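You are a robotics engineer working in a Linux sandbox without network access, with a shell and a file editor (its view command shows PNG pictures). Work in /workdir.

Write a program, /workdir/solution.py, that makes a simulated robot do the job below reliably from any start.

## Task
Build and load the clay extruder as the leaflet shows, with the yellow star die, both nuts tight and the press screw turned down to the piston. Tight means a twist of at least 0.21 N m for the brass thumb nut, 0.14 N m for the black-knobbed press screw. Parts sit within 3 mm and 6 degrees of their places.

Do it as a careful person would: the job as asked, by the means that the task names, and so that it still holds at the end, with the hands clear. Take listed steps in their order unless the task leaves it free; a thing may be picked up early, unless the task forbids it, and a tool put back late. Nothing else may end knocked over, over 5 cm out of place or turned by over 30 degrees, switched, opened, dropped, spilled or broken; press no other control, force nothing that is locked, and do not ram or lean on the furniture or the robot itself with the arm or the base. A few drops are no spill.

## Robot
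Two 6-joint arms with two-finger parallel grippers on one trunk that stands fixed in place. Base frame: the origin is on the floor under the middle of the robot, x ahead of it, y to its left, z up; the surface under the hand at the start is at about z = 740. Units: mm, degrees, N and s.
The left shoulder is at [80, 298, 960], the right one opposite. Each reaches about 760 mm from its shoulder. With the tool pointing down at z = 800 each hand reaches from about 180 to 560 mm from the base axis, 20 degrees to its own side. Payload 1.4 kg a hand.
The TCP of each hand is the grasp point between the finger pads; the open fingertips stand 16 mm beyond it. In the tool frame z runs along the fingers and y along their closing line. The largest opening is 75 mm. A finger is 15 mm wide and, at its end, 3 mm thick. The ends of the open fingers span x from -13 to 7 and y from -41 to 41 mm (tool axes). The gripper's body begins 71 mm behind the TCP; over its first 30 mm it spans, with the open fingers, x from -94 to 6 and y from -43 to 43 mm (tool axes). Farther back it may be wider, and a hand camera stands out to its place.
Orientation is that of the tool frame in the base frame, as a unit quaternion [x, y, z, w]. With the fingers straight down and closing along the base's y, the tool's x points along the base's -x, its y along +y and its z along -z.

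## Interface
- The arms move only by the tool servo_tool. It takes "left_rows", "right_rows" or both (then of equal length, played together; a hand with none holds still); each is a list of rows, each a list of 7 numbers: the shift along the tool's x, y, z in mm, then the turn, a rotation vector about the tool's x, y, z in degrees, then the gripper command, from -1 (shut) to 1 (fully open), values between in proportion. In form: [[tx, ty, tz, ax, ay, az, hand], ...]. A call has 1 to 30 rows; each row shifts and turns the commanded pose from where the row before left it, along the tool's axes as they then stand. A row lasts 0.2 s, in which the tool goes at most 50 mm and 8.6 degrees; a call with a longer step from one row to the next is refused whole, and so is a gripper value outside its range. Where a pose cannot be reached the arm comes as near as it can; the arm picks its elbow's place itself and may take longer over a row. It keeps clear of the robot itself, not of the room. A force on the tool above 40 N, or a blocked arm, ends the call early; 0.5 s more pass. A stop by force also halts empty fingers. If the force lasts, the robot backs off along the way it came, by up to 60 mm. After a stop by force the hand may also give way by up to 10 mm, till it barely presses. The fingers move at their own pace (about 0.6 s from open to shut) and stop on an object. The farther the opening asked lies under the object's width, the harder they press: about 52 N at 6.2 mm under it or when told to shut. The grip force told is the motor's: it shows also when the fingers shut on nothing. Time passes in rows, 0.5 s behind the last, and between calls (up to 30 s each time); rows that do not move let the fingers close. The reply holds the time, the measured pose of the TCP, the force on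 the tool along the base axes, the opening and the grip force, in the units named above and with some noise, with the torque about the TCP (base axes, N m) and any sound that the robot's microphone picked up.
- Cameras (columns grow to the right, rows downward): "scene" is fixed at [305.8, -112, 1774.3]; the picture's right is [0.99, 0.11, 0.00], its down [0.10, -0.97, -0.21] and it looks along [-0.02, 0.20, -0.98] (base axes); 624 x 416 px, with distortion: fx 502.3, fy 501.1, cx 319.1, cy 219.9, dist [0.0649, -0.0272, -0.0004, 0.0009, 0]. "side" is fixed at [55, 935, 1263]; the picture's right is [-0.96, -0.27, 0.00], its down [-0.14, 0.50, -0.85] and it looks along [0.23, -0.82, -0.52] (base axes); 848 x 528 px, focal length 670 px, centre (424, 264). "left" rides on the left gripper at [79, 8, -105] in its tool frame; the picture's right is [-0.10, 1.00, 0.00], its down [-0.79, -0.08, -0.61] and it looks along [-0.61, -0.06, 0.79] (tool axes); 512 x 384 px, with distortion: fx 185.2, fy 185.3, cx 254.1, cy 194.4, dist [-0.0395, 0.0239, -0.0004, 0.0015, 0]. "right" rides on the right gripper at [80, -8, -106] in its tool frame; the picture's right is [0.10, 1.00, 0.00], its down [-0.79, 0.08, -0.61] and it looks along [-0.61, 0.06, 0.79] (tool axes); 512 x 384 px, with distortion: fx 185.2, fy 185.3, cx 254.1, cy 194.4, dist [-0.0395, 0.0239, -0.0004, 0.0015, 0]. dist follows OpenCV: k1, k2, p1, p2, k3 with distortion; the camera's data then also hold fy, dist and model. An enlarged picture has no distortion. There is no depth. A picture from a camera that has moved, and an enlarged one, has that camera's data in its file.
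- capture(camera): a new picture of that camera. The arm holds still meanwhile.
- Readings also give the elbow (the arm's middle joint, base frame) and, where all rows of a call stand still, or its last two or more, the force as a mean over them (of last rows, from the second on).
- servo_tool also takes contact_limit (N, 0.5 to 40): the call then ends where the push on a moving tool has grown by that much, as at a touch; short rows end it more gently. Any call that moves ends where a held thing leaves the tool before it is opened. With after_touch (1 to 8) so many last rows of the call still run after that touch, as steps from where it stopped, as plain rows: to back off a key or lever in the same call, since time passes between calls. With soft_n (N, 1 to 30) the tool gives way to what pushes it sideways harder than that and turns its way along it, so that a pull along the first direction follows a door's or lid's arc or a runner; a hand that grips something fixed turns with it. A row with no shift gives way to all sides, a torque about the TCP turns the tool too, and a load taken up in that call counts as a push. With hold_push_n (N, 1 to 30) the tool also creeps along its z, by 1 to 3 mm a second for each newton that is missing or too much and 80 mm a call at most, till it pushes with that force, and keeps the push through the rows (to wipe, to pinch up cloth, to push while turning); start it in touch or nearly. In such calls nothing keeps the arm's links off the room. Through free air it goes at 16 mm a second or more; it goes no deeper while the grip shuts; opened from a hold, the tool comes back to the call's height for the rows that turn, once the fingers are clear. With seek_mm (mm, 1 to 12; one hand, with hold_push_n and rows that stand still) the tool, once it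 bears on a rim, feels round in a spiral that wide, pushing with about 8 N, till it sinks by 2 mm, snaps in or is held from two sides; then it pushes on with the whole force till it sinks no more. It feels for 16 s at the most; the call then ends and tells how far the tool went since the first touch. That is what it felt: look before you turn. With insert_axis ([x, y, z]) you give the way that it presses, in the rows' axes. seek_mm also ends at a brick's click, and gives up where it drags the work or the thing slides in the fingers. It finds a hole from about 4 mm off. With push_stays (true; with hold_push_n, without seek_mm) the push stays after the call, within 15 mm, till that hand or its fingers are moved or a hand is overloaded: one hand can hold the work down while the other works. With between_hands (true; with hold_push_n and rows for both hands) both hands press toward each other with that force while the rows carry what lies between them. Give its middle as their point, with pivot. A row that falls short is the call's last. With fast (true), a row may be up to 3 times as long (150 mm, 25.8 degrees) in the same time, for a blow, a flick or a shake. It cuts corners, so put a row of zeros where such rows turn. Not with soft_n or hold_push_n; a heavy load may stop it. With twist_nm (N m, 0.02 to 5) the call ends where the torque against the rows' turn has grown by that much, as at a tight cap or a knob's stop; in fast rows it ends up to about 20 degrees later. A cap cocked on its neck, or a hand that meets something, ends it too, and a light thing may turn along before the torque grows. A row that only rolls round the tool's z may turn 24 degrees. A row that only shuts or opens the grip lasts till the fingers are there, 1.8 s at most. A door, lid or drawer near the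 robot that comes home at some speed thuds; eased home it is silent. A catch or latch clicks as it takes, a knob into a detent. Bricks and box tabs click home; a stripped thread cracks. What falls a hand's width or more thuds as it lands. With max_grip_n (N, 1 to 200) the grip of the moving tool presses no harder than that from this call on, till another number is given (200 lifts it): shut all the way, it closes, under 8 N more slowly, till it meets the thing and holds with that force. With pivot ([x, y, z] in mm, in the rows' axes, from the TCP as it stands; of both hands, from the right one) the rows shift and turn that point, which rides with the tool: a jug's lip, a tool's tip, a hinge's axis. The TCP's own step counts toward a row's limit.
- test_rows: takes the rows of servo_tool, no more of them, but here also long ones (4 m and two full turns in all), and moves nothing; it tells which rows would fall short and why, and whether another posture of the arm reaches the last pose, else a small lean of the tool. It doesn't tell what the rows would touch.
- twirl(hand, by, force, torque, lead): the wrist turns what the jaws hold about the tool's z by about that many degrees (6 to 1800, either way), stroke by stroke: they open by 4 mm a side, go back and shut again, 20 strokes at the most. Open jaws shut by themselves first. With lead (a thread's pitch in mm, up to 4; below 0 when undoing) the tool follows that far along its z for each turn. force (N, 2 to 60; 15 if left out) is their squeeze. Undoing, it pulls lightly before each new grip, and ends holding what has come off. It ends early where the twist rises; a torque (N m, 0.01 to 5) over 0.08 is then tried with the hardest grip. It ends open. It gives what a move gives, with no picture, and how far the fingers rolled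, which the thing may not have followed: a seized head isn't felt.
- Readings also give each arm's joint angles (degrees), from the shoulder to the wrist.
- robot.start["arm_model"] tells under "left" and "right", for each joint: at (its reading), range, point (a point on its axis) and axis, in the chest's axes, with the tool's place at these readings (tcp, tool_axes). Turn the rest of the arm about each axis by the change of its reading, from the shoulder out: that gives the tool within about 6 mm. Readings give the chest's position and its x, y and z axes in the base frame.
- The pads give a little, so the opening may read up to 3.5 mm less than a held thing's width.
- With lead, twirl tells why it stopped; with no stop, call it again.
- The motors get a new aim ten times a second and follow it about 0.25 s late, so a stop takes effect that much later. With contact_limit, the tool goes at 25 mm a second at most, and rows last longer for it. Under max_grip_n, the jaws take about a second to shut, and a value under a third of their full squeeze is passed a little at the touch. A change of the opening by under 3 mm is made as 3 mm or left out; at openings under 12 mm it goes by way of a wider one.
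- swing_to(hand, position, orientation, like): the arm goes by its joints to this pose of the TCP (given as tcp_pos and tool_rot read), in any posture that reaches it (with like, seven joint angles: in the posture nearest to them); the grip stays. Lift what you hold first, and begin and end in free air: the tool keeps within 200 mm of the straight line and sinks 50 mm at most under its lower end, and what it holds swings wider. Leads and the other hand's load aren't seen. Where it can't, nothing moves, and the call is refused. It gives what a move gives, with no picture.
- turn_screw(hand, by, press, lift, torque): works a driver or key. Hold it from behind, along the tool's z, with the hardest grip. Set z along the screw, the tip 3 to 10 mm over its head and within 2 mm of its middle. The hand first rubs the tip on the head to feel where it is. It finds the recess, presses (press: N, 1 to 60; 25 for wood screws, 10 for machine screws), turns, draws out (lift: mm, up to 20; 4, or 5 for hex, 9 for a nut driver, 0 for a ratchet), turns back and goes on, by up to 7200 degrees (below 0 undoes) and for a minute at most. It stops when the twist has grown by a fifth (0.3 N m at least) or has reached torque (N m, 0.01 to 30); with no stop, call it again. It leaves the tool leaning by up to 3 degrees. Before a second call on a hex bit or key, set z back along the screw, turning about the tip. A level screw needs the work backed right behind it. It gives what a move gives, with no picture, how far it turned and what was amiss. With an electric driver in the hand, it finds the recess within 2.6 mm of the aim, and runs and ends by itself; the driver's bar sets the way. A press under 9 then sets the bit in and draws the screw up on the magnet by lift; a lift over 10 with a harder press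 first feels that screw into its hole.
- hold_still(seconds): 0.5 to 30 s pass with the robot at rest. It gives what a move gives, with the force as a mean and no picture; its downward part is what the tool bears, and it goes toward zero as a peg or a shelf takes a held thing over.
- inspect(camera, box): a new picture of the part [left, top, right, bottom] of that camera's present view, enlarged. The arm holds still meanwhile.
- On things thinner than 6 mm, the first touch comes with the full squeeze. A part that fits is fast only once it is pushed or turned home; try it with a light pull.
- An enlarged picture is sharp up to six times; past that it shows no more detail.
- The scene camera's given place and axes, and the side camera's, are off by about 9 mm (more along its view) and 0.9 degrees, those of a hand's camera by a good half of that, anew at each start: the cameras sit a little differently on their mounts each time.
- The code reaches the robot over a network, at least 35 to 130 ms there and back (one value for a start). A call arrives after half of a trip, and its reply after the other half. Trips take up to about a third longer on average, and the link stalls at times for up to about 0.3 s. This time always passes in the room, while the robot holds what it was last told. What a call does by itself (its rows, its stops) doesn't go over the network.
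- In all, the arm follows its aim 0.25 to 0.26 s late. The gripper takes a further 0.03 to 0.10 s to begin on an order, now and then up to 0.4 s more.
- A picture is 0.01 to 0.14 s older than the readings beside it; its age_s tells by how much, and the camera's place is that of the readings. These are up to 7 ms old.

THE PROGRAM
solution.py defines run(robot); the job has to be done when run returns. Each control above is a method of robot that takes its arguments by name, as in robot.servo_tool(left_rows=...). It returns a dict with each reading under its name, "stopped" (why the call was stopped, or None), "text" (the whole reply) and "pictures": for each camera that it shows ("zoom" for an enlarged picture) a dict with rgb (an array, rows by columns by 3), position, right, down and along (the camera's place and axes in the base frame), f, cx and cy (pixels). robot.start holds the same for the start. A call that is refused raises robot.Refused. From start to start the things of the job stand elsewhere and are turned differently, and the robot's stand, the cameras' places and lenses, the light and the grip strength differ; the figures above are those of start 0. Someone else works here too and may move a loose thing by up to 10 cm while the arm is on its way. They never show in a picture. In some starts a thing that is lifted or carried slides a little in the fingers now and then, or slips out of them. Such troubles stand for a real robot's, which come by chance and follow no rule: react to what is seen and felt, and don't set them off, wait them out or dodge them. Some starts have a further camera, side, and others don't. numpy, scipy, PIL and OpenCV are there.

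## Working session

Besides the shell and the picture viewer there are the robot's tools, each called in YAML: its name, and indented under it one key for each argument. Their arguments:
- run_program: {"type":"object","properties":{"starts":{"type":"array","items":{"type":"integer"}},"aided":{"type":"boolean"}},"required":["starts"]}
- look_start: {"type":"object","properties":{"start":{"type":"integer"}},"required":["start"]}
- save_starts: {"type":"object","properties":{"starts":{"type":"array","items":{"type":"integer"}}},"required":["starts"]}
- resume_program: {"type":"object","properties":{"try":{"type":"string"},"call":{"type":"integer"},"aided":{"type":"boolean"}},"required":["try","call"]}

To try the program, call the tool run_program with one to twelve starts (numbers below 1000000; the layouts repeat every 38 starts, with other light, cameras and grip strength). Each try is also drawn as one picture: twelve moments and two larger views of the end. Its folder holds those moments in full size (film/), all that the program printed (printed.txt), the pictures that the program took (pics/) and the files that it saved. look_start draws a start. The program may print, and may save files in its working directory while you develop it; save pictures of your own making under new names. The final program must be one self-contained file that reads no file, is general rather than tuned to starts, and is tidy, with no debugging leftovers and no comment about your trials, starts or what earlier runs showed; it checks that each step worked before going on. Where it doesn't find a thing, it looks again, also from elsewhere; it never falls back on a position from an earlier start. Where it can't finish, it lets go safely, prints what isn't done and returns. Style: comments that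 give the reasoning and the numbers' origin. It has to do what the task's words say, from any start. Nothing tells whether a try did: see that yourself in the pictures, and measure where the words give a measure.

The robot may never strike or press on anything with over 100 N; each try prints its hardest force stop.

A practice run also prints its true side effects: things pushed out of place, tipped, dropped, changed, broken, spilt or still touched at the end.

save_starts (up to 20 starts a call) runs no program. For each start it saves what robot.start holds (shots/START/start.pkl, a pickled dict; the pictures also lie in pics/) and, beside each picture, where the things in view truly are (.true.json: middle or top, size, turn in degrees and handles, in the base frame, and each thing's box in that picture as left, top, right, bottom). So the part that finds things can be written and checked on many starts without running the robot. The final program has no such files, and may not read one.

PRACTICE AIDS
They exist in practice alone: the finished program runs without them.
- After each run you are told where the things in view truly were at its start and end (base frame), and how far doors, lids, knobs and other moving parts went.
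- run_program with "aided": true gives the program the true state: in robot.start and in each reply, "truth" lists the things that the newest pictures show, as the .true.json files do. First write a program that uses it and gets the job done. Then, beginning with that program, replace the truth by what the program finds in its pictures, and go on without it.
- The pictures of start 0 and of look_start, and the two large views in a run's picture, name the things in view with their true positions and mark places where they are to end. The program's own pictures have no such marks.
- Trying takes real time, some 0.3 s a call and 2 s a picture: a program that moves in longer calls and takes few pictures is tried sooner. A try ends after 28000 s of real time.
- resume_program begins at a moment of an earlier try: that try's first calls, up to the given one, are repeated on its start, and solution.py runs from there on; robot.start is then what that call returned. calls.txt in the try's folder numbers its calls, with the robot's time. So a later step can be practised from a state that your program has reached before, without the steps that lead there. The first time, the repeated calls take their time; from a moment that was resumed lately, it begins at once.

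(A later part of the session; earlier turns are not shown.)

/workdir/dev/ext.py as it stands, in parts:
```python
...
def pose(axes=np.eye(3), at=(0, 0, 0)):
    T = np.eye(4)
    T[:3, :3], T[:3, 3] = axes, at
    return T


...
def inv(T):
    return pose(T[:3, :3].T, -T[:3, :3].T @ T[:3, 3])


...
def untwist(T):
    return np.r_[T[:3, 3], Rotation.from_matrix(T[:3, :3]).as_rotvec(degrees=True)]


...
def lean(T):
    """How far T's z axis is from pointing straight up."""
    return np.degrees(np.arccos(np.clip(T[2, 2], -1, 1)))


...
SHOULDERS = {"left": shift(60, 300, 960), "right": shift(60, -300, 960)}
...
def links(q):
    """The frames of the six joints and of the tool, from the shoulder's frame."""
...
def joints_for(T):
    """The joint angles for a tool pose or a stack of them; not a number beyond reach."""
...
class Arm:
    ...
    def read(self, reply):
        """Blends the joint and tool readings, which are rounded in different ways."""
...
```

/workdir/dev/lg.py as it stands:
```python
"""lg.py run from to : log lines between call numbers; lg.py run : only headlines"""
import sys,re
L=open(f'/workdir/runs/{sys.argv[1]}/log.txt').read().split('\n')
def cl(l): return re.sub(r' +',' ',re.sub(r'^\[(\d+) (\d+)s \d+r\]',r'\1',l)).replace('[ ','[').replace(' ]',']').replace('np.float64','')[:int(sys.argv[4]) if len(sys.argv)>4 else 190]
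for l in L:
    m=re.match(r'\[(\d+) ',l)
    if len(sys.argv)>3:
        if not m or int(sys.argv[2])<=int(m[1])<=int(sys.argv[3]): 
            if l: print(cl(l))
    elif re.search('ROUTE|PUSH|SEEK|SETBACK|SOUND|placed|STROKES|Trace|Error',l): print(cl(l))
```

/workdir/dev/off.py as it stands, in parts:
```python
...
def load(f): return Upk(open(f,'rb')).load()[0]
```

```bash
cd /workdir; python3 dev/lg.py 057_start310 120 160 260 | grep -v "change\|drift" | cut -c1-300 | head -90; for k in 161 163 184 186 203 215; do cat runs/056_start310/pics/${k}_zoom.json | cut -c1-150; echo; done
```

```text
123 scene stand 0.7 1508.3 [-0.63 0.08 -0.01 -0.03 -0.14 -0.06]
123 SURVEY [('die holder', array([-135., 220., 0.]), 0), ('yoke', array([-41., -191., 0.]), 0), ('barrel', array([-24., 167., 0.]), 0), ('spacer', array([55., 230., 0.]), 0), ('spacer', array([54., 160., 0.]), 0), ('clay slug', array([-63., 416., -12.]), 0), (
123 ROUTE die holder left 6.44 58 [-1. 0. 18.95 0. -30. 0.] [0.67 0.51 60.5] True
124 SEND 28 q [6.52 21.5 27.68 -50.92 -29.48 -97.9] trail [0.31 -0.92 -0.37 0.62 0.59 0.21] F [0.6 0.6 1.8] elbow [176.2, 313.0, 1206.1] j [-6.5, 21.5, 0.0, 117.7, 39.1, 60.5, -97.9] [('holder', None, None)] | ["left joints allow a turn about the tool's z of: 
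125 measure die holder 0.74 248.0 [0.11 -0.02 -1.02] 0.04
126 SEND 4 q [6.37 23.69 29.29 -55. -29.73 -97.89] trail [0.29 -0.63 -0.47 0.59 0.62 0.15] F [0.2 -0.8 1.3] elbow [185.1, 313.9, 1202.0] j [-6.4, 23.7, 0.0, 119.3, 35.0, 60.3, -97.9] [('holder', None, None)] | ["left joints allow a turn about the tool's z of: 
126 settled 0 [0.69 -1.04 2.03 -0.17 -0.53 -0.17]
127 SEND 4 q [6.42 25.65 30.42 -58.17 -29.89 -98.13] trail [0.28 -0.64 -0.53 0.84 0.45 -0.06] F [-0.2 -0.5 0.8] elbow [194.0, 315.0, 1197.9] j [-6.4, 25.7, 0.0, 120.4, 31.8, 60.1, -98.1] [('holder', None, None)] | ["left joints allow a turn about the tool's z 
128 SEND 4 q [6.41 27.69 31.01 -61.07 -29.91 -97.98] trail [0.32 -0.58 -0.66 1.01 0.21 -0.22] F [0.4 -0.4 0.4] elbow [202.1, 316.1, 1194.0] j [-6.4, 27.7, 0.0, 121.0, 28.9, 60.1, -98.0] [('holder', None, None)] | ["left joints allow a turn about the tool's z o
129 SEND 3 q [5.99 27.55 30.99 -60.95 -29.51 -97.67] trail [0.37 0.11 0.34 0.02 -0.45 -0.41] F [-1.4 0.3 0.] elbow [200.9, 315.0, 1194.2] j [-6.0, 27.6, 0.0, 121.0, 29.0, 60.5, -97.7] [('holder', None, None)] | ["left joints allow a turn about the tool's z of:
130 SEND 2 q [6.21 27.68 30.97 -61.1 -29.89 -98.09] trail [-0.01 -0.73 0.34 -0.22 0.32 0.13] F [-0.6 -0.6 0.9] elbow [201.9, 315.1, 1193.9] j [-6.2, 27.7, 0.0, 121.0, 28.9, 60.1, -98.1] [('holder', None, None)] | ["left joints allow a turn about the tool's z o
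131 SEND 1 q [6.32 27.93 30.83 -60.89 -29.9 -98.12] trail [-0.04 -0.57 0.2 0.1 0.04 -0.14] F [-1.4 -0.6 0.3] elbow [203.0, 316.0, 1193.0] j [-6.3, 27.9, 0.0, 120.8, 29.1, 60.1, -98.1] [('holder', None, None)] | ["left joints allow a turn about the tool's z of:
131 settled 3 [-0.82 0.57 -0.58 0.03 -0.23 0.26]
132 SEND 1 q [6.3 27.92 30.84 -60.96 -29.9 -98.11] trail [-0.06 -0.58 0.22 0.03 0.03 -0.13] F [0.6 0.5 0.7] elbow [203.0, 316.0, 1193.0] j [-6.3, 27.9, 0.0, 120.8, 29.0, 60.1, -98.1] [('holder', None, None)] | ["left joints allow a turn about the tool's z of: 
132 gripped 58 57.5 [0.81 -0.8 0.21 -0.32 0.02 -0.11]
133 SEND 5 q [6.35 25.73 29.71 -58.21 -29.94 -98.18] trail [0.18 1.3 0.97 -0.51 0.6 -0.11] F [0.6 -0.4 -4.4] elbow [194.1, 315.0, 1198.0] j [-6.3, 25.7, 0.0, 119.7, 31.8, 60.0, -98.2] [('holder', None, None)] | ["left joints allow a turn about the tool's z of:
134 SEND 4 q [6.16 23.45 28.48 -54.77 -29.99 -98.13] trail [0.2 1.55 0.87 -0.77 0.63 -0.14] F [-0.3 -0.4 -3.9] elbow [183.9, 313.1, 1202.1] j [-6.2, 23.4, 0.0, 118.5, 35.3, 60.0, -98.1] [('holder', None, None)] | ["left joints allow a turn about the tool's z o
135 SEND 4 q [6.24 21.1 27.58 -51.5 -29.95 -98.12] trail [0.18 1.33 1.15 -0.96 0.62 -0.09] F [-0.1 -0.2 -3.5] elbow [174.0, 312.1, 1205.9] j [-6.2, 21.1, 0.0, 117.6, 38.5, 60.0, -98.1] [('holder', None, None)] | ["left joints allow a turn about the tool's z of
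136 SEND 17 q [-22.25 49.76 -46.02 -21.89 -28.49 -65.18] trail [0.16 -0.5 2.98 -0.25 0.37 -0.17] F [1.9 -0.2 -3.3] elbow [265.2, 216.1, 1131.0] j [22.3, 49.8, 0.0, 44.0, 68.1, 61.5, -65.2] [('holder', None, None)] | ["left joints allow a turn about the tool's 
137 hand 57.5 0.61 0.62 [0.69 0.24 0.26 -0.14 -0.28 -0.47] choice 0 [0.61, 0.62] foot [0.61 0.2 0.3]
139 stand 0.78 148.0 [4.63 -2.58 2.25 -0.2 -0.25 -0.06]
139 seat [4.63 -2.58 2.25 -0.2 -0.25 -0.06] off [0. 0.]
140 SEND 1 q [-22.22 50.36 -48.78 -21.65 -28.19 -65.59] trail [0.34 -0.87 2.02 -0.66 0.31 0.21] F [-7.8 1. -3.6] elbow [267.0, 216.0, 1128.2] j [22.2, 50.4, 0.0, 41.2, 68.3, 61.8, -65.6] [('holder', None, None)] | ["left joints allow a turn about the tool's z 
141 SEND 2 q [-22.43 51.13 -49.17 -21. -28.2 -65.59] trail [0.31 -0.48 1.66 -0.2 0.65 -0.01] F [-5.4 2.3 -4.3] elbow [268.0, 214.1, 1126.1] j [22.4, 51.1, 0.0, 40.8, 69.0, 61.8, -65.6] [('holder', None, None)] | ["left joints allow a turn about the tool's z of
141 settled 2 [0.72 -0.17 -0.56 -0.07 -0.06 -0.02]
142 SEND 5 q [-22.37 50.8 -44.52 -25.13 -28.41 -65.61] trail [0.26 1.87 0.06 1.26 0.51 -0.11] F [0.5 -0.7 -1.5] elbow [268.1, 215.0, 1126.8] j [22.4, 50.8, 0.0, 45.5, 64.9, 61.6, -65.6] [('holder', None, None)] | ["left joints allow a turn about the tool's z o
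142 press [0. 0. -6.5] [0 0 0] foot [-0.05 0.04 -12.56] turn [-0.07 -0.55 0.02] [0.5 -0.7 -1.5]
143 SEND 5 q [-22.62 49.9 -39.5 -29.5 -28.19 -65.29] trail [0.05 1.96 0.05 1.41 0.43 0.11] F [2.1 -0.6 -2.3] elbow [265.1, 214.9, 1130.1] j [22.6, 49.9, 0.0, 50.5, 60.5, 61.8, -65.3] [('holder', None, None)] | ["left joints allow a turn about the tool's z of: 
143 press [0. 0. -6.5] [0 0 0] foot [-0.41 -2.36 -10.75] turn [-0.19 -0.44 0.03] [2.1 -0.6 -2.3]
144 SEND 6 q [-22.4 50.12 -34.38 -34.5 -28.21 -65.32] trail [0.01 2.16 0.35 1.14 0.64 0.36] F [4.5 -1.5 -1.2] elbow [266.0, 214.9, 1129.0] j [22.4, 50.1, 0.0, 55.6, 55.5, 61.8, -65.3] [('holder', None, None)] | ["left joints allow a turn about the tool's z of:
144 lower 107.55 [0. 0.] [0.32 1.2 99.] [4.5 -1.5 -1.2]
145 SEND 6 q [-22.48 50.26 -30.51 -38.7 -28.3 -65.31] trail [0.1 1.69 -0.43 2.12 0.56 0.32] F [6.2 -2.8 -1.7] elbow [266.0, 214.9, 1129.0] j [22.5, 50.3, 0.0, 59.5, 51.3, 61.7, -65.3] [('holder', None, None)] | ["left joints allow a turn about the tool's z of:
145 lower 83.0 [0. 0.] [0.16 1.76 81.42] [6.2 -2.8 -1.7]
146 SEND 6 q [-22.52 50.96 -27.1 -42.77 -28.32 -65.29] trail [0.12 -0.01 0.26 1.58 0.41 0.28] F [-1.4 -0.3 -2.3] elbow [267.9, 214.2, 1126.0] j [22.5, 51.0, 0.0, 62.9, 47.2, 61.7, -65.3] [('holder', None, None)] | ["left joints allow a turn about the tool's z 
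146 lower 65.42 [0. 0.] [0.15 2.17 62.18] [-1.4 -0.3 -2.3]
147 SEND 6 q [-22.57 51.86 -24.43 -46.32 -28.27 -65.2] trail [0.11 -0.35 0.5 1.53 0.38 0.32] F [-4.2 1.7 -2.6] elbow [269.9, 213.1, 1123.0] j [22.6, 51.9, 0.0, 65.6, 43.7, 61.7, -65.2] [('holder', None, None)] | ["left joints allow a turn about the tool's z of
147 lower 46.18 [0. 0.] [0.4 3.01 43.73] [-4.2 1.7 -2.6]
148 SEND 2 q [-22.62 52.44 -24.36 -46.88 -28.12 -65.19] trail [0.04 -0.63 1.02 0.96 0.26 0.35] F [-2.2 0.6 -1.] elbow [272.0, 212.0, 1121.3] j [22.6, 52.4, 0.0, 65.6, 43.1, 61.9, -65.2] [('holder', None, None)] | ["left joints allow a turn about the tool's z o
148 lower 42.0 [0. 0.] [-0.11 2.52 38.78] [-2.2 0.6 -1.]
149 SEND 2 q [-22.46 52.41 -24.68 -46.49 -28.14 -65.3] trail [-0.02 0.95 1.06 1.38 0. 0.46] F [-2.8 -0.1 -2.3] elbow [272.0, 212.0, 1121.3] j [22.4, 52.4, 0.0, 65.3, 43.5, 61.9, -65.3] [('holder', None, None)] | ["left joints allow a turn about the tool's z of
149 lower 42.0 [0.03 -0.7] [0.92 2.33 39.36] [-2.8 -0.1 -2.3]
150 SEND 2 q [-22.45 52.3 -24.37 -46.99 -28. -65.3] trail [0.01 1.21 0.7 2.76 -0.03 0.59] F [0.3 -0.8 -1.2] elbow [271.0, 213.2, 1121.1] j [22.4, 52.3, 0.0, 65.6, 43.0, 62.0, -65.3] [('holder', None, None)] | ["left joints allow a turn about the tool's z of: [
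150 lower 42.0 [-0.23 -1.35] [1.43 1.89 38.7] [0.3 -0.8 -1.2]
151 SEND 2 q [-22.55 52.38 -24.29 -46.49 -28.1 -65.22] trail [0.09 -0.25 0.37 0.23 -0.04 -0.06] F [-2.8 0.7 -1.3] elbow [272.1, 212.0, 1121.1] j [22.6, 52.4, 0.0, 65.7, 43.5, 61.9, -65.2] [('holder', None, None)] | ["left joints allow a turn about the tool's z
152 SEND 1 q [-22.54 52.38 -24.41 -46.51 -28.11 -65.19] trail [0.1 -0.25 0.24 0.2 -0.05 -0.04] F [0.1 0.8 -0.5] elbow [272.1, 212.0, 1121.1] j [22.5, 52.4, 0.0, 65.6, 43.5, 61.9, -65.2] [('holder', None, None)] | ["left joints allow a turn about the tool's z o
153 SEND 6 q [-22.6 51.33 -27.61 -41.52 -28.1 -65.23] trail [0.01 1.07 1.04 -0.63 -0.16 -0.05] F [0.3 -1. -0.9] elbow [268.9, 213.1, 1125.1] j [22.6, 51.3, 0.0, 62.4, 48.5, 61.9, -65.2] [('holder', None, None)] | ["left joints allow a turn about the tool's z o
155 stand 0.67 231.1 [1.83 -2.44 -0.03 0.06 -0.13 -0.09]
155 placed die holder 70.5 0.7 392.8 [0.8 0.48 0.12 -0.38 -0.05 -179.87]
156 SEND 5 q [-22.43 50.21 -32.98 -35.89 -28.09 -65.3] trail [-0.01 1.23 -0.15 0.04 -0.17 -0.08] F [-0.5 0.1 -2.1] elbow [266.1, 215.1, 1129.0] j [22.4, 50.2, 0.0, 57.0, 54.1, 61.9, -65.3] [('holder', None, None)] | ["left joints allow a turn about the tool's 
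157 SEND 5 q [-22.39 49.56 -37.78 -30.42 -28.08 -65.32] trail [0.03 0.8 0.91 -0.56 -0.16 -0.09] F [-1.6 0.1 -0.5] elbow [264.1, 216.0, 1131.0] j [22.4, 49.5, 0.0, 52.2, 59.6, 61.9, -65.3] [('holder', None, None)] | ["left joints allow a turn about the tool's z
158 SEND 3 q [-22.34 51.25 -46.32 -22.68 -28.21 -65.39] trail [0.06 -0.97 1.71 -0.86 -0.27 -0.09] F [-7.6 1.7 -1.9] elbow [269.1, 213.9, 1125.0] j [22.3, 51.3, 0.0, 43.7, 67.3, 61.8, -65.4] [('holder', None, None)] | ["left joints allow a turn about the tool's
158 CHECKPOINT die holder
159 SEND 3 q [-22.31 52.65 -51.53 -18.8 -28.2 -65.4] trail [0.12 -0.76 0.75 -0.48 -0.05 -0.12] F [-6.8 2.9 -1.5] elbow [273.1, 212.9, 1119.9] j [22.3, 52.7, 0.0, 38.5, 71.2, 61.8, -65.4] [('holder', None, None)] | ["left joints allow a turn about the tool's z 
160 SEND 28 q [84.83 -5.29 11.63 -13.36 0.13 -0.02] trail [-0.24 0.86 -1. 0.06 -0.34 -0.49] F [0.9 0.8 0.2] elbow [60.0, 296.1, 1223.0] j [-84.8, -5.3, 0.0, 101.6, 76.6, 90.1, 0.0] [('holder', None, None)] | ["left joints allow a turn about the tool's z of: [1
160 END
{"position": [539.0, 183.9, 996.8], "right": [0.9826, -0.0886, 0.1635], "down": [-0.1837, -0.3284, 0.9265], "along": [-0.0284, -0.9404, -0.339], "f": 

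{"position": [540.3, 183.3, 999.4], "right": [0.9811, -0.088, 0.1721], "down": [-0.1916, -0.3253, 0.926], "along": [-0.0256, -0.9415, -0.3361], "f": 3

{"position": [539.9, 183.1, 998.6], "right": [0.9846, -0.0972, 0.1451], "down": [-0.1701, -0.3462, 0.9226], "along": [-0.0394, -0.9331, -0.3575], "f":

{"position": [539.1, 183.4, 996.6], "right": [0.9857, -0.0974, 0.138], "down": [-0.1637, -0.3484, 0.923], "along": [-0.0419, -0.9322, -0.3593], "f": 3

{"position": [411.1, 254.7, 854.0], "right": [-0.6335, 0.768, -0.094], "down": [0.1648, 0.2526, 0.9535], "along": [0.756, 0.5885, -0.2866], "f": 309.8

{"position": [366.0, 206.0, 854.6], "right": [-0.6311, 0.7697, -0.0963], "down": [0.1335, 0.2301, 0.964], "along": [0.7642, 0.5955, -0.248], "f": 319.
```

```bash
cd /workdir; cat > solution.py <<'E'
def run(robot):
    print("\n".join(l for l in robot.start["text"].split("\n") if not l.startswith(("right", "chest"))))
E
```

```text
(no output)
```

resume_program:
  try: "056_start310"
  call: 172

```text
start 310: the program ran to its end; ended at 261 s after 0 calls; force stops 0; side effects: ex holder is still touched; picture: runs/058_start310/film.png
truly, at the start (base frame, mm): white catch tile middle [393.0, 155.0, 758.0], turned -90.0 degrees; silver die holder middle [398.0, 290.0, 758.0], turned -90.0 degrees; yellow star die middle [364.0, -161.0, 758.0], turned 172.0 degrees; aluminium barrel middle [509.0, 237.0, 782.0], turned 134.0 degrees; terracotta clay slug middle [470.0, 486.0, 760.0], turned -173.0 degrees; black piston middle [418.0, 407.0, 764.0], turned -117.0 degrees; steel spacer tube middle [588.0, 230.0, 789.0], turned -90.0 degrees; steel spacer tube middle [588.0, 300.0, 789.0], turned -90.0 degrees; red yoke middle [493.0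, -121.0, 759.0], turned -89.0 degrees; brass thumb nut middle [397.0, -255.0, 759.0], turned -17.0 degrees; brass thumb nut middle [551.0, -189.0, 759.0], turned 10.0 degrees; black-knobbed press screw middle [570.0, -80.0, 767.0], turned -25.0 degrees; blue coil die middle [388.0, 75.0, 758.0], turned -90.0 degrees; extruder parts board middle [488.0, 70.0, 761.0], turned -90.0 degrees; red extruder stand middle [533.0, 70.0, 827.0], turned -90.0 degrees; green strip die middle [388.0, -85.0, 758.0], turned -90.0 degrees
truly, at the end (base frame, mm): white catch tile middle [534.0, 70.0, 767.0], turned -90.0 degrees; silver die holder middle [511.0, 330.0, 788.0], turned 45.0 degrees; yellow star die middle [364.0, -161.0, 758.0], turned 172.0 degrees; aluminium barrel middle [509.0, 237.0, 782.0], turned 134.0 degrees; terracotta clay slug middle [470.0, 486.0, 760.0], turned -173.0 degrees; black piston middle [418.0, 407.0, 764.0], turned -117.0 degrees; steel spacer tube middle [588.0, 230.0, 789.0], turned -90.0 degrees; steel spacer tube middle [588.0, 300.0, 789.0], turned -90.0 degrees; red yoke middle [493.0, -121.0, 759.0], turned -89.0 degrees; brass thumb nut middle [397.0, -255.0, 759.0], turned -17.0 degrees; brass thumb nut middle [551.0, -189.0, 759.0], turned 10.0 degrees; black-knobbed press screw middle [573.0, -76.0, 767.0], turned 21.0 degrees; red extruder stand middle [533.0, 70.0, 827.0], turned -90.0 degrees; extruder parts board middle [488.0, 70.0, 761.0], turned -90.0 degrees; blue coil die middle [388.0, 75.0, 758.0], turned -90.0 degrees; extruder leaflet middle [793.0, 98.0, 873.0], turned -100.0 degrees
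time_s: 261.1
left_tcp_pos: [510.9, 332.9, 813.8]
left_tool_rot: [-0.378, 0.873, 0.046, 0.305]
left_ft_force: [-2.8, -0.6, -1.8]
left_ft_torque: [0.03, -0.03, -0.02]
left_grip_width: 57.7
left_grasp_force: 55.1
left_joint angles: [-1.3, 29.9, 0.0, 111.0, 7.1, 107.4, 40.5]
left_elbow: [211.9, 303.0, 1188.9]
left joints allow a turn about the tool's z of: [160.0, -70.0]
```

resume_program:
  try: "056_start310"
  call: 174

```text
start 310: the program ran to its end; ended at 263 s after 0 calls; force stops 0; side effects: ex holder is still touched; picture: runs/059_start310/film.png
truly, at the start (base frame, mm): white catch tile middle [393.0, 155.0, 758.0], turned -90.0 degrees; silver die holder middle [398.0, 290.0, 758.0], turned -90.0 degrees; yellow star die middle [364.0, -161.0, 758.0], turned 172.0 degrees; aluminium barrel middle [509.0, 237.0, 782.0], turned 134.0 degrees; terracotta clay slug middle [470.0, 486.0, 760.0], turned -173.0 degrees; black piston middle [418.0, 407.0, 764.0], turned -117.0 degrees; steel spacer tube middle [588.0, 230.0, 789.0], turned -90.0 degrees; steel spacer tube middle [588.0, 300.0, 789.0], turned -90.0 degrees; red yoke middle [493.0, -121.0, 759.0], turned -89.0 degrees; brass thumb nut middle [397.0, -255.0, 759.0], turned -17.0 degrees; brass thumb nut middle [551.0, -189.0, 759.0], turned 10.0 degrees; black-knobbed press screw middle [570.0, -80.0, 767.0], turned -25.0 degrees; blue coil die middle [388.0, 75.0, 758.0], turned -90.0 degrees; extruder parts board middle [488.0, 70.0, 761.0], turned -90.0 degrees; red extruder stand middle [533.0, 70.0, 827.0], turned -90.0 degrees; green strip die middle [388.0, -85.0, 758.0], turned -90.0 degrees
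truly, at the end (base frame, mm): white catch tile middle [534.0, 70.0, 767.0], turned -90.0 degrees; silver die holder middle [520.0, 336.0, 778.0], turned 46.0 degrees; yellow star die middle [364.0, -161.0, 758.0], turned 172.0 degrees; aluminium barrel middle [509.0, 237.0, 782.0], turned 134.0 degrees; terracotta clay slug middle [470.0, 486.0, 760.0], turned -173.0 degrees; black piston middle [418.0, 407.0, 764.0], turned -117.0 degrees; steel spacer tube middle [588.0, 230.0, 789.0], turned -90.0 degrees; steel spacer tube middle [588.0, 300.0, 789.0], turned -90.0 degrees; red yoke middle [493.0, -121.0, 759.0], turned -89.0 degrees; brass thumb nut middle [397.0, -255.0, 759.0], turned -17.0 degrees; brass thumb nut middle [551.0, -189.0, 759.0], turned 10.0 degrees; black-knobbed press screw middle [573.0, -76.0, 767.0], turned 21.0 degrees; red extruder stand middle [533.0, 70.0, 827.0], turned -90.0 degrees; extruder parts board middle [488.0, 70.0, 761.0], turned -90.0 degrees; blue coil die middle [388.0, 75.0, 758.0], turned -90.0 degrees; extruder leaflet middle [793.0, 98.0, 873.0], turned -100.0 degrees
time_s: 263.1
left_tcp_pos: [518.5, 336.5, 805.0]
left_tool_rot: [-0.381, 0.859, 0.049, 0.338]
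left_ft_force: [0.0, -0.2, -1.0]
left_ft_torque: [-0.01, 0.05, -0.07]
left_grip_width: 57.7
left_grasp_force: 55.1
left_joint angles: [-1.0, 31.2, 0.0, 113.8, -0.5, 109.4, 40.5]
left_elbow: [216.9, 303.0, 1185.9]
left joints allow a turn about the tool's z of: [160.0, -70.0]
```

resume_program:
  try: "056_start310"
  call: 176

```text
start 310: the program ran to its end; ended at 268 s after 0 calls; force stops 0; side effects: ex holder is still touched; picture: runs/060_start310/film.png
truly, at the start (base frame, mm): white catch tile middle [393.0, 155.0, 758.0], turned -90.0 degrees; silver die holder middle [398.0, 290.0, 758.0], turned -90.0 degrees; yellow star die middle [364.0, -161.0, 758.0], turned 172.0 degrees; aluminium barrel middle [509.0, 237.0, 782.0], turned 134.0 degrees; terracotta clay slug middle [470.0, 486.0, 760.0], turned -173.0 degrees; black piston middle [418.0, 407.0, 764.0], turned -117.0 degrees; steel spacer tube middle [588.0, 230.0, 789.0], turned -90.0 degrees; steel spacer tube middle [588.0, 300.0, 789.0], turned -90.0 degrees; red yoke middle [493.0, -121.0, 759.0], turned -89.0 degrees; brass thumb nut middle [397.0, -255.0, 759.0], turned -17.0 degrees; brass thumb nut middle [551.0, -189.0, 759.0], turned 10.0 degrees; black-knobbed press screw middle [570.0, -80.0, 767.0], turned -25.0 degrees; blue coil die middle [388.0, 75.0, 758.0], turned -90.0 degrees; extruder parts board middle [488.0, 70.0, 761.0], turned -90.0 degrees; red extruder stand middle [533.0, 70.0, 827.0], turned -90.0 degrees; green strip die middle [388.0, -85.0, 758.0], turned -90.0 degrees
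truly, at the end (base frame, mm): white catch tile middle [534.0, 70.0, 767.0], turned -90.0 degrees; silver die holder middle [570.0, 328.0, 797.0], turned 48.0 degrees; yellow star die middle [364.0, -161.0, 758.0], turned 172.0 degrees; aluminium barrel middle [512.0, 233.0, 782.0], turned 129.0 degrees; terracotta clay slug middle [470.0, 486.0, 760.0], turned -173.0 degrees; black piston middle [418.0, 407.0, 764.0], turned -117.0 degrees; steel spacer tube middle [588.0, 230.0, 789.0], turned -90.0 degrees; steel spacer tube middle [592.0, 298.0, 790.0], turned -90.0 degrees; red yoke middle [493.0, -121.0, 759.0], turned -89.0 degrees; brass thumb nut middle [397.0, -255.0, 759.0], turned -17.0 degrees; brass thumb nut middle [551.0, -189.0, 759.0], turned 10.0 degrees; black-knobbed press screw middle [573.0, -76.0, 767.0], turned 21.0 degrees; red extruder stand middle [533.0, 70.0, 827.0], turned -90.0 degrees; extruder parts board middle [488.0, 70.0, 761.0], turned -90.0 degrees; blue coil die middle [388.0, 75.0, 758.0], turned -90.0 degrees; extruder leaflet middle [793.0, 98.0, 873.0], turned -100.0 degrees
time_s: 268.4
left_tcp_pos: [566.2, 327.7, 827.6]
left_tool_rot: [-0.396, 0.83, 0.01, 0.393]
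left_ft_force: [-0.5, 0.2, -1.7]
left_ft_torque: [0.02, 0.08, -0.08]
left_grip_width: 57.7
left_grasp_force: 55.1
left_joint angles: [-0.2, 33.6, 0.0, 107.9, -4.4, 109.0, 43.3]
left_elbow: [225.9, 301.0, 1179.9]
left joints allow a turn about the tool's z of: [160.0, -70.0]
```

```bash
cd /workdir; cat > /tmp/fk.py <<'E'
exec(open('/workdir/dev/ext.py').read())
np.set_printoptions(precision=2, suppress=True, linewidth=200)
for j,p,r in (([-1.3, 29.9, 0.0, 111.0, 7.1, 107.4, 40.5],[510.9, 332.9, 813.8],[-0.378, 0.873, 0.046, 0.305]),([-1.0, 31.2, 0.0, 113.8, -0.5, 109.4, 40.5],[518.5, 336.5, 805.0],[-0.381, 0.859, 0.049, 0.338]),([-0.2, 33.6, 0.0, 107.9, -4.4, 109.0, 43.3],[566.2, 327.7, 827.6],[-0.396, 0.83, 0.01, 0.393])):
    q=np.array([-j[0], j[1], j[3] - 90, j[4] - 90, (j[5] - 90), j[6]])
    T=SHOULDERS['left']@links(q)[6]; R=pose(Rotation.from_quat(r).as_matrix(),p)
    print(q, T[:3,3], untwist(inv(T)@R), joints_for(inv(SHOULDERS['left'])@R), 'lean', lean(T))
E
python3 /tmp/fk.py; python3 - <<'E'
import pickle,glob
f=sorted(glob.glob('/workdir/shots/*/start.pkl'))[0]
d=pickle.load(open(f,'rb'))
import json
m=d['arm_model']['left']
print(json.dumps(m)[:1500])
E
```

```text
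[  1.3  29.9  21.  -82.9  17.4  40.5] [511.51 332.71 814.26] [ 0.47  0.62  0.12 -0.06  0.03  0.02] [  1.32  29.89  21.12 -82.94  17.42  40.49] lean 144.02190888936278
[  1.   31.2  23.8 -90.5  19.4  40.5] [518.2  336.29 804.44] [-0.62 -0.15 -0.2   0.07 -0.1  -0.09] [  1.03  31.12  23.84 -90.6   19.39  40.52] lean 140.16498601024554
[  0.2  33.6  17.9 -94.4  19.   43.3] [566.12 327.38 827.12] [-0.56  0.02 -0.18  0.1  -0.1  -0.01] [  0.24  33.51  18.02 -94.59  18.97  43.23] lean 133.83889023121338
{"at": [5.1, -0.78, 0.0, 96.38, 83.73, 90.59, 5.02], "range": [[-148.0, 173.0], [-88.0, 118.0], [0.0, 0.0], [2.0, 175.0], [-88.0, 88.0], [2.0, 178.0], [-118.0, 118.0]], "point": [[60.0, 300.0, -40.9], [79.9, 298.2, 0.0], [79.9, 298.2, 0.0], [76.3, 298.5, 264.0], [325.0, 276.3, 299.8], [365.2, 272.7, 226.3], [326.3, 276.6, 190.5]], "axis": [[0.0, 0.0, -1.0], [0.0889, 0.996, 0.0], [0.0, 0.0, 0.0], [0.0889, 0.996, 0.0], [0.0889, 0.996, 0.0], [0.996, -0.0889, 0.0118], [-0.0127, -0.0092, 0.9999]], "slides": [false, false, false, false, false, false, false], "tcp": [284.0, 277.8, 59.0], "tool_axes": [[-0.9999, 0.0014, -0.0127], [0.0013, 1.0, 0.0092], [0.0127, 0.0092, -0.9999]]}
```

```bash
cd /workdir; cat runs/0[345]*/log.txt 2>/dev/null | grep -a "TEXT" | sed 's/^\[[^]]*\]//; s/[-0-9.]\+/N/g' | cut -c1-170 | sort | uniq -c | sort -rn | head -20; cat runs/0[345]*/log.txt | grep -a "BLOCKED" | wc -l; grep -a -l "BLOCKED" runs/0[345]*/log.txt; grep -a "BLOCKED" runs/0[45]*/log.txt | cut -c1-330 | head -20
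```

```text
     78     TEXT stopped in row N (left hand): the torque grew by the amount asked; the commanded pose is now the measured one
     41     TEXT stopped in row N (right hand): the torque grew by the amount asked; the commanded pose is now the measured one
     17     TEXT stopped in row N (left hand): the held thing left the tool; the commanded pose is now the measured one
      8     TEXT left joints allow a turn about the tool's z of: [N, N]
      7     TEXT stopped in row N (right hand): the held thing left the tool; the commanded pose is now the measured one
      7     TEXT stopped in row N (left hand): the arm was blocked; the commanded pose is now the measured one
      5     TEXT N times; it has an f, cx and cy of its own
      4     TEXT left hand out of reach, approached as far as the arm can: row N (row N: the arm would meet the robot's body; short by N mm and N degrees)
      3     TEXT right joints allow a turn about the tool's z of: [N, N]
      1     TEXT stopped in row N (left hand): the force on the tool passed its limit at N N (the readings are from after the stop); the commanded pose is now the measured one
      1     TEXT left hand out of reach, approached as far as the arm can: row N (row N: the arm can't take that pose from this posture; short by N mm and N degrees)
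      1     TEXT left hand out of reach, approached as far as the arm can: row N (row N: joint N at its end (N is at the shoulder); short by N mm and N degrees)
24
runs/036_start6/log.txt
runs/040_start43/log.txt
runs/040_start44/log.txt
runs/040_start6/log.txt
runs/044_start44/log.txt
runs/045_start44/log.txt
runs/046_start90/log.txt
runs/047_start23/log.txt
runs/055_start249/log.txt
runs/040_start43/log.txt:[178 258s 449r]    BLOCKED goal [ -6.92  53.79 -29.92 -26.53 -38.93  98.79] q [ -6.97  54.96 -28.64 -27.82 -36.82  99.1 ] command [ -6.54  51.56 -30.7  -25.6  -40.86  98.14] lag [-0.07 -1.99 -0.89  0.08 -0.92 -0.78  0.52  0.44  0.06  1.72  0.36  0.18]
runs/040_start44/log.txt:[539 747s 996r]    BLOCKED goal [-57.46  65.4  -42.75 -65.97   6.69  10.2 ] q [-57.47  64.53 -43.29 -68.1    7.2   10.5 ] command [-57.45  64.59 -44.25 -67.82   6.49  10.11] lag [-0.23 -0.78 -0.14 -0.29 -0.6  -0.21  0.21  1.41  0.61  1.49  0.22  0.15]
runs/040_start6/log.txt:[202 283s 455r]    BLOCKED goal [-22.55  54.84 -62.76 -11.5  -27.5  -65.23] q [-22.58  54.21 -61.78 -21.68 -27.48 -65.12] command [-22.81  55.56 -64.43  -9.74 -28.24 -64.9 ] lag [-0.48 -0.78 -1.52  1.   -0.62  0.05 -0.05  1.82  0.28  3.    0.14  0.78]
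runs/040_start6/log.txt:[209 301s 482r]    BLOCKED goal [-22.48  54.04 -62.31 -12.58 -27.69 -65.3 ] q [-22.44  53.99 -61.3  -20.5  -27.63 -65.2 ] command [-22.38  54.64 -63.96 -12.37 -28.42 -65.48] lag [-0.14 -0.71 -1.5  -0.43 -0.62 -0.43  0.29  1.48  0.3   1.57  0.14  0.29]
runs/040_start6/log.txt:[395 563s 918r]    BLOCKED goal [-25.41  56.35 -68.32 -12.1  -12.91 -33.49] q [-25.35  55.51 -61.4  -19.3  -13.09 -33.39] command [-25.3   57.91 -71.55  -9.76 -12.99 -34.  ] lag [ 0.03 -0.19 -2.9   1.   -0.52 -0.8   0.24  2.41 -1.1   3.    0.23  0.02]
runs/040_start6/log.txt:[419 592s 957r]    BLOCKED goal [-10.76  25.18  15.94 -77.49  -2.36  -4.31] q [-11.3   26.22  17.1  -77.3   -2.11  -4.08] command [-10.93  27.02  15.76 -77.53  -2.98  -5.01] lag [ 0.02 -0.46 -1.75 -0.15 -0.76 -0.82  0.18  1.28 -0.73  1.01 -0.06  0.41]
runs/040_start6/log.txt:[731 1007s 1472r]    BLOCKED goal [-58.02  60.02 -33.83 -63.16   5.47  11.61] q [-57.93  59.41 -34.9  -65.81   5.69  11.33] command [-57.94  59.27 -34.68 -66.81   5.32  11.81] lag [-0.34 -0.88 -0.44  0.08 -0.59 -0.09  0.32  1.34  0.8   1.12  0.31  0.28]
runs/044_start44/log.txt:[89 105s 105r]    BLOCKED goal [-26.96  51.7  -59.2  -12.5    0.    30.  ] q [-26.97  50.43 -58.3  -16.31   0.02  29.9 ] command [-26.93  53.06 -61.37 -11.14   0.01  30.12] lag [-0.2  -0.31 -2.49 -0.   -0.33 -0.35  0.25  1.9  -0.69  1.91  0.39  0.48]
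runs/044_start44/log.txt:[93 108s 108r]    BLOCKED goal [-26.96  54.14 -64.2   -9.94   0.    30.  ] q [-26.97  53.37 -63.09 -19.75  -0.    29.91] command [-26.94  56.05 -66.69  -8.03   0.02  30.19] lag [-0.2  -0.19 -2.84  0.31 -0.33 -0.33  0.25  2.33 -1.04  2.31  0.39  0.5 ]
runs/045_start44/log.txt:[473 600s 226r]    BLOCKED goal [ 85  -5  12 -14   0   0] q [ 69.34  68.34 -68.68 -30.69   6.21 -70.99] command [ 85.26  -5.85  12.51 -13.43  -0.26  -0.44] lag [ 0.08 -1.4  -0.27 -0.21 -0.81 -0.02  0.81  0.67  1.06  1.12  0.33  0.34]
runs/046_start90/log.txt:[863 1409s 2454r]    BLOCKED goal [ 62.11  60.66 -34.58 -59.93  -0.24  25.42] q [ 62.2   58.63 -35.34 -58.26  -0.39  25.39] command [ 62.87  61.31 -34.13 -60.38  -1.12  25.67] lag [ 0.28 -1.26 -0.74 -0.46 -1.22 -0.25  1.08  1.34  1.06  0.62  0.49  0.71]
runs/046_start90/log.txt:[868 1423s 2477r]    BLOCKED goal [ 25.88  68.93 -41.59 -68.53  12.23  61.25] q [ 26.54  67.94 -41.99 -70.71  13.09  61.2 ] command [ 26.98  69.67 -41.04 -68.52  10.94  61.97] lag [ 0.19 -1.04 -0.78 -0.31 -1.64 -0.26  0.99  1.56  1.02  1.3   0.16  0.7 ]
runs/047_start23/log.txt:[209 298s 484r]    BLOCKED goal [-17.92  -5.49  54.67 -55.2   -0.56   2.63] q [-15.9   -9.21  52.48 -50.52  -1.19   2.4 ] command [-18.79  -4.27  55.09 -56.1    0.05   3.48] lag [-1.23 -0.17 -1.01 -1.41 -0.09  0.07 -0.43  1.77  0.79  0.59  0.84  1.15]
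runs/047_start23/log.txt:[222 308s 497r]    BLOCKED goal [-21.    -8.21  52.84 -50.13  -3.97 -24.42] q [-19.02 -12.36  50.6  -46.32  -5.1  -24.41] command [-22.37  -8.52  53.78 -51.7   -3.92 -23.91] lag [-1.93  0.23 -0.31 -2.11  0.61  0.51 -1.13  1.37  1.49 -0.11  1.54  1.27]
runs/047_start23/log.txt:[235 318s 510r]    BLOCKED goal [-15.29  -8.26  52.94 -49.92   3.09  29.6 ] q [-14.48 -11.9   51.53 -47.     3.72  29.97] command [-17.37  -8.17  54.58 -52.18   5.07  31.09] lag [-2.36  0.54  0.39 -2.81  0.63  0.52 -1.64  1.06  2.19 -0.81  1.63  1.29]
runs/055_start249/log.txt:[217 321s 520r]    BLOCKED goal [ 38.88  54.4  -11.93 -82.92 -24.7  -33.31] q [ 38.28  54.51 -12.74 -85.54 -25.3  -33.3 ] command [ 39.27  53.75 -11.73 -83.5  -25.24 -33.52] lag [-0.11 -0.71 -0.65 -0.02 -0.47 -0.22  0.69  1.05  0.64  0.6   0.56  0.47]
```

```bash
cd /workdir; cat > solution.py <<'E'
def run(robot):
    print(" | ".join(l for l in robot.start["text"].split("\n") if not l.startswith(("right", "chest", "left_g", "left_elb", "left joints", "left_ft_t", "left_tool"))))
E
```

```text
(no output)
```

resume_program:
  try: "056_start310"
  call: 144

```text
start 310: the program ran to its end; ended at 214 s after 0 calls; force stops 0; side effects: ex holder is still touched; picture: runs/061_start310/film.png
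truly, at the start (base frame, mm): white catch tile middle [393.0, 155.0, 758.0], turned -90.0 degrees; silver die holder middle [398.0, 290.0, 758.0], turned -90.0 degrees; yellow star die middle [364.0, -161.0, 758.0], turned 172.0 degrees; aluminium barrel middle [509.0, 237.0, 782.0], turned 134.0 degrees; terracotta clay slug middle [470.0, 486.0, 760.0], turned -173.0 degrees; black piston middle [418.0, 407.0, 764.0], turned -117.0 degrees; steel spacer tube middle [588.0, 230.0, 789.0], turned -90.0 degrees; steel spacer tube middle [588.0, 300.0, 789.0], turned -90.0 degrees; red yoke middle [493.0, -121.0, 759.0], turned -89.0 degrees; brass thumb nut middle [397.0, -255.0, 759.0], turned -17.0 degrees; brass thumb nut middle [551.0, -189.0, 759.0], turned 10.0 degrees; black-knobbed press screw middle [570.0, -80.0, 767.0], turned -25.0 degrees; blue coil die middle [388.0, 75.0, 758.0], turned -90.0 degrees; extruder parts board middle [488.0, 70.0, 761.0], turned -90.0 degrees; red extruder stand middle [533.0, 70.0, 827.0], turned -90.0 degrees; green strip die middle [388.0, -85.0, 758.0], turned -90.0 degrees
truly, at the end (base frame, mm): white catch tile middle [534.0, 70.0, 767.0], turned -90.0 degrees; silver die holder middle [535.0, 74.0, 909.0], turned -89.0 degrees; yellow star die middle [364.0, -161.0, 758.0], turned 172.0 degrees; aluminium barrel middle [509.0, 237.0, 782.0], turned 134.0 degrees; terracotta clay slug middle [470.0, 486.0, 760.0], turned -173.0 degrees; black piston middle [418.0, 407.0, 764.0], turned -117.0 degrees; steel spacer tube middle [588.0, 230.0, 789.0], turned -90.0 degrees; steel spacer tube middle [588.0, 300.0, 789.0], turned -90.0 degrees; red yoke middle [493.0, -121.0, 759.0], turned -89.0 degrees; brass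 thumb nut middle [397.0, -255.0, 759.0], turned -17.0 degrees; brass thumb nut middle [551.0, -189.0, 759.0], turned 10.0 degrees; black-knobbed press screw middle [573.0, -76.0, 767.0], turned 21.0 degrees; red extruder stand middle [533.0, 70.0, 827.0], turned -90.0 degrees; extruder parts board middle [488.0, 70.0, 761.0], turned -90.0 degrees; blue coil die middle [388.0, 75.0, 758.0], turned -90.0 degrees; extruder leaflet middle [793.0, 98.0, 873.0], turned -100.0 degrees
time_s: 213.9 | left_tcp_pos: [541.1, 58.4, 936.2] | left_ft_force: [2.1, -1.4, 0.8] | left_joint angles: [22.4, 52.7, 0.0, 39.6, 68.8, 63.1, -64.4]
```

resume_program:
  try: "056_start310"
  call: 154

```text
start 310: the program ran to its end; ended at 231 s after 0 calls; force stops 0; side effects: ex holder is still touched; picture: runs/062_start310/film.png
truly, at the start (base frame, mm): white catch tile middle [393.0, 155.0, 758.0], turned -90.0 degrees; silver die holder middle [398.0, 290.0, 758.0], turned -90.0 degrees; yellow star die middle [364.0, -161.0, 758.0], turned 172.0 degrees; aluminium barrel middle [509.0, 237.0, 782.0], turned 134.0 degrees; terracotta clay slug middle [470.0, 486.0, 760.0], turned -173.0 degrees; black piston middle [418.0, 407.0, 764.0], turned -117.0 degrees; steel spacer tube middle [588.0, 230.0, 789.0], turned -90.0 degrees; steel spacer tube middle [588.0, 300.0, 789.0], turned -90.0 degrees; red yoke middle [493.0, -121.0, 759.0], turned -89.0 degrees; brass thumb nut middle [397.0, -255.0, 759.0], turned -17.0 degrees; brass thumb nut middle [551.0, -189.0, 759.0], turned 10.0 degrees; black-knobbed press screw middle [570.0, -80.0, 767.0], turned -25.0 degrees; blue coil die middle [388.0, 75.0, 758.0], turned -90.0 degrees; extruder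 parts board middle [488.0, 70.0, 761.0], turned -90.0 degrees; red extruder stand middle [533.0, 70.0, 827.0], turned -90.0 degrees; green strip die middle [388.0, -85.0, 758.0], turned -90.0 degrees
truly, at the end (base frame, mm): white catch tile middle [534.0, 70.0, 767.0], turned -90.0 degrees; silver die holder middle [541.0, 70.0, 916.0], turned -90.0 degrees; yellow star die middle [364.0, -161.0, 758.0], turned 172.0 degrees; aluminium barrel middle [509.0, 237.0, 782.0], turned 134.0 degrees; terracotta clay slug middle [470.0, 486.0, 760.0], turned -173.0 degrees; black piston middle [418.0, 407.0, 764.0], turned -117.0 degrees; steel spacer tube middle [588.0, 230.0, 789.0], turned -90.0 degrees; steel spacer tube middle [588.0, 300.0, 789.0], turned -90.0 degrees; red yoke middle [493.0, -121.0, 759.0], turned -89.0 degrees; brass thumb nut middle [397.0, -255.0, 759.0], turned -17.0 degrees; brass thumb nut middle [551.0, -189.0, 759.0], turned 10.0 degrees; black-knobbed press screw middle [573.0, -76.0, 767.0], turned 21.0 degrees; red extruder stand middle [533.0, 70.0, 827.0], turned -90.0 degrees; extruder parts board middle [488.0, 70.0, 761.0], turned -90.0 degrees; blue coil die middle [388.0, 75.0, 758.0], turned -90.0 degrees; extruder leaflet middle [793.0, 98.0, 873.0], turned -100.0 degrees
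time_s: 231.4 | left_tcp_pos: [552.2, 54.4, 950.4] | left_ft_force: [-6.8, 1.6, -4.5] | left_joint angles: [22.3, 55.2, 0.0, 32.4, 71.3, 62.7, -65.7]
```

resume_program:
  try: "056_start310"
  call: 167

```text
start 310: the program ran to its end; ended at 246 s after 0 calls; force stops 0; side effects: ex holder is still touched; picture: runs/063_start310/film.png
truly, at the start (base frame, mm): white catch tile middle [393.0, 155.0, 758.0], turned -90.0 degrees; silver die holder middle [398.0, 290.0, 758.0], turned -90.0 degrees; yellow star die middle [364.0, -161.0, 758.0], turned 172.0 degrees; aluminium barrel middle [509.0, 237.0, 782.0], turned 134.0 degrees; terracotta clay slug middle [470.0, 486.0, 760.0], turned -173.0 degrees; black piston middle [418.0, 407.0, 764.0], turned -117.0 degrees; steel spacer tube middle [588.0, 230.0, 789.0], turned -90.0 degrees; steel spacer tube middle [588.0, 300.0, 789.0], turned -90.0 degrees; red yoke middle [493.0, -121.0, 759.0], turned -89.0 degrees; brass thumb nut middle [397.0, -255.0, 759.0], turned -17.0 degrees; brass thumb nut middle [551.0, -189.0, 759.0], turned 10.0 degrees; black-knobbed press screw middle [570.0, -80.0, 767.0], turned -25.0 degrees; blue coil die middle [388.0, 75.0, 758.0], turned -90.0 degrees; extruder parts board middle [488.0, 70.0, 761.0], turned -90.0 degrees; red extruder stand middle [533.0, 70.0, 827.0], turned -90.0 degrees; green strip die middle [388.0, -85.0, 758.0], turned -90.0 degrees
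truly, at the end (base frame, mm): white catch tile middle [534.0, 70.0, 767.0], turned -90.0 degrees; silver die holder middle [537.0, 72.0, 909.0], turned -91.0 degrees; yellow star die middle [364.0, -161.0, 758.0], turned 172.0 degrees; aluminium barrel middle [509.0, 237.0, 782.0], turned 134.0 degrees; terracotta clay slug middle [470.0, 486.0, 760.0], turned -173.0 degrees; black piston middle [418.0, 407.0, 764.0], turned -117.0 degrees; steel spacer tube middle [588.0, 230.0, 789.0], turned -90.0 degrees; steel spacer tube middle [588.0, 300.0, 789.0], turned -90.0 degrees; red yoke middle [493.0, -121.0, 759.0], turned -89.0 degrees; brass thumb nut middle [397.0, -255.0, 759.0], turned -17.0 degrees; brass thumb nut middle [551.0, -189.0, 759.0], turned 10.0 degrees; black-knobbed press screw middle [573.0, -76.0, 767.0], turned 21.0 degrees; red extruder stand middle [533.0, 70.0, 827.0], turned -90.0 degrees; extruder parts board middle [488.0, 70.0, 761.0], turned -90.0 degrees; blue coil die middle [388.0, 75.0, 758.0], turned -90.0 degrees; extruder leaflet middle [793.0, 98.0, 873.0], turned -100.0 degrees
time_s: 246.2 | left_tcp_pos: [552.0, 55.2, 946.6] | left_ft_force: [-5.2, 0.7, 0.4] | left_joint angles: [22.2, 55.2, 0.0, 33.2, 71.1, 62.6, -67.2]
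```

```bash
cd /workdir; cat > solution.py <<'E'
def show(tag, r):
    print(tag, " | ".join(l for l in r["text"].split("\n") if not l.startswith(("right", "chest", "left_g", "left_elb", "left joints", "left_ft_t", "left_tool"))))
def run(robot):
    r = robot.start
    r = robot.servo_tool(left_rows=[[0, 0, 0, 0, 0, 0, -1]]); show('zero row', r)
    try:
        r = robot.swing_to(hand="left", position=r["left_tcp_pos"], orientation=r["left_tool_rot"], like=r["left_joint angles"]); show('swing', r)
    except robot.Refused as e:
        print('REFUSED', e)
    r = robot.servo_tool(left_rows=[[0, 0, 0, 0, 0, 0, -1]]); show('zero row', r)
    print(robot.test_rows(left_rows=[[0, 0, 0, 0, 0, 0, -1]])["text"])
E
```

```text
(no output)
```

resume_program:
  try: "056_start310"
  call: 154

```text
start 310: the program ran to its end; ended at 234 s after 4 calls; force stops 0; side effects: ex holder is still touched; picture: runs/064_start310/film.png
truly, at the start (base frame, mm): white catch tile middle [393.0, 155.0, 758.0], turned -90.0 degrees; silver die holder middle [398.0, 290.0, 758.0], turned -90.0 degrees; yellow star die middle [364.0, -161.0, 758.0], turned 172.0 degrees; aluminium barrel middle [509.0, 237.0, 782.0], turned 134.0 degrees; terracotta clay slug middle [470.0, 486.0, 760.0], turned -173.0 degrees; black piston middle [418.0, 407.0, 764.0], turned -117.0 degrees; steel spacer tube middle [588.0, 230.0, 789.0], turned -90.0 degrees; steel spacer tube middle [588.0, 300.0, 789.0], turned -90.0 degrees; red yoke middle [493.0, -121.0, 759.0], turned -89.0 degrees; brass thumb nut middle [397.0, -255.0, 759.0], turned -17.0 degrees; brass thumb nut middle [551.0, -189.0, 759.0], turned 10.0 degrees; black-knobbed press screw middle [570.0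, -80.0, 767.0], turned -25.0 degrees; blue coil die middle [388.0, 75.0, 758.0], turned -90.0 degrees; extruder parts board middle [488.0, 70.0, 761.0], turned -90.0 degrees; red extruder stand middle [533.0, 70.0, 827.0], turned -90.0 degrees; green strip die middle [388.0, -85.0, 758.0], turned -90.0 degrees
truly, at the end (base frame, mm): white catch tile middle [534.0, 70.0, 767.0], turned -90.0 degrees; silver die holder middle [542.0, 71.0, 915.0], turned -90.0 degrees; yellow star die middle [364.0, -161.0, 758.0], turned 172.0 degrees; aluminium barrel middle [509.0, 237.0, 782.0], turned 134.0 degrees; terracotta clay slug middle [470.0, 486.0, 760.0], turned -173.0 degrees; black piston middle [418.0, 407.0, 764.0], turned -117.0 degrees; steel spacer tube middle [588.0, 230.0, 789.0], turned -90.0 degrees; steel spacer tube middle [588.0, 300.0, 789.0], turned -90.0 degrees; red yoke middle [493.0, -121.0, 759.0], turned -89.0 degrees; brass thumb nut middle [397.0, -255.0, 759.0], turned -17.0 degrees; brass thumb nut middle [551.0, -189.0, 759.0], turned 10.0 degrees; black-knobbed press screw middle [573.0, -76.0, 767.0], turned 21.0 degrees; red extruder stand middle [533.0, 70.0, 827.0], turned -90.0 degrees; extruder parts board middle [488.0, 70.0, 761.0], turned -90.0 degrees; blue coil die middle [388.0, 75.0, 758.0], turned -90.0 degrees; extruder leaflet middle [793.0, 98.0, 873.0], turned -100.0 degrees
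zero row time_s: 232.1 | left_tcp_pos: [552.0, 54.4, 949.5] | left_ft_force: [-6.9, 1.8, -4.9] | left_mean force: [-6.28, 2.16, -4.76] | left_joint angles: [22.3, 55.2, 0.0, 32.6, 71.2, 62.7, -65.7]
swing time_s: 232.9 | left_tcp_pos: [553.6, 55.6, 946.2] | left_ft_force: [-0.7, 0.5, -3.2] | left_joint angles: [22.2, 55.6, 0.0, 32.5, 71.0, 63.1, -65.7]
zero row time_s: 233.7 | left_tcp_pos: [553.5, 54.9, 946.0] | left_ft_force: [-4.0, 1.0, -3.7] | left_mean force: [-3.53, 1.09, -3.17] | left_joint angles: [22.3, 55.7, 0.0, 32.4, 71.1, 63.1, -65.7]
every row is in reach
```

```bash
cd /workdir; tail -6 runs/064_start310/calls.txt; grep -c swing runs/05[056]_start*/calls.txt | grep -v ":0"
```

```text
153 229.8 s servo_tool
154 231.4 s servo_tool
155 232.1 s servo_tool
156 232.9 s swing_to
157 233.7 s servo_tool
158 233.7 s test_rows
```

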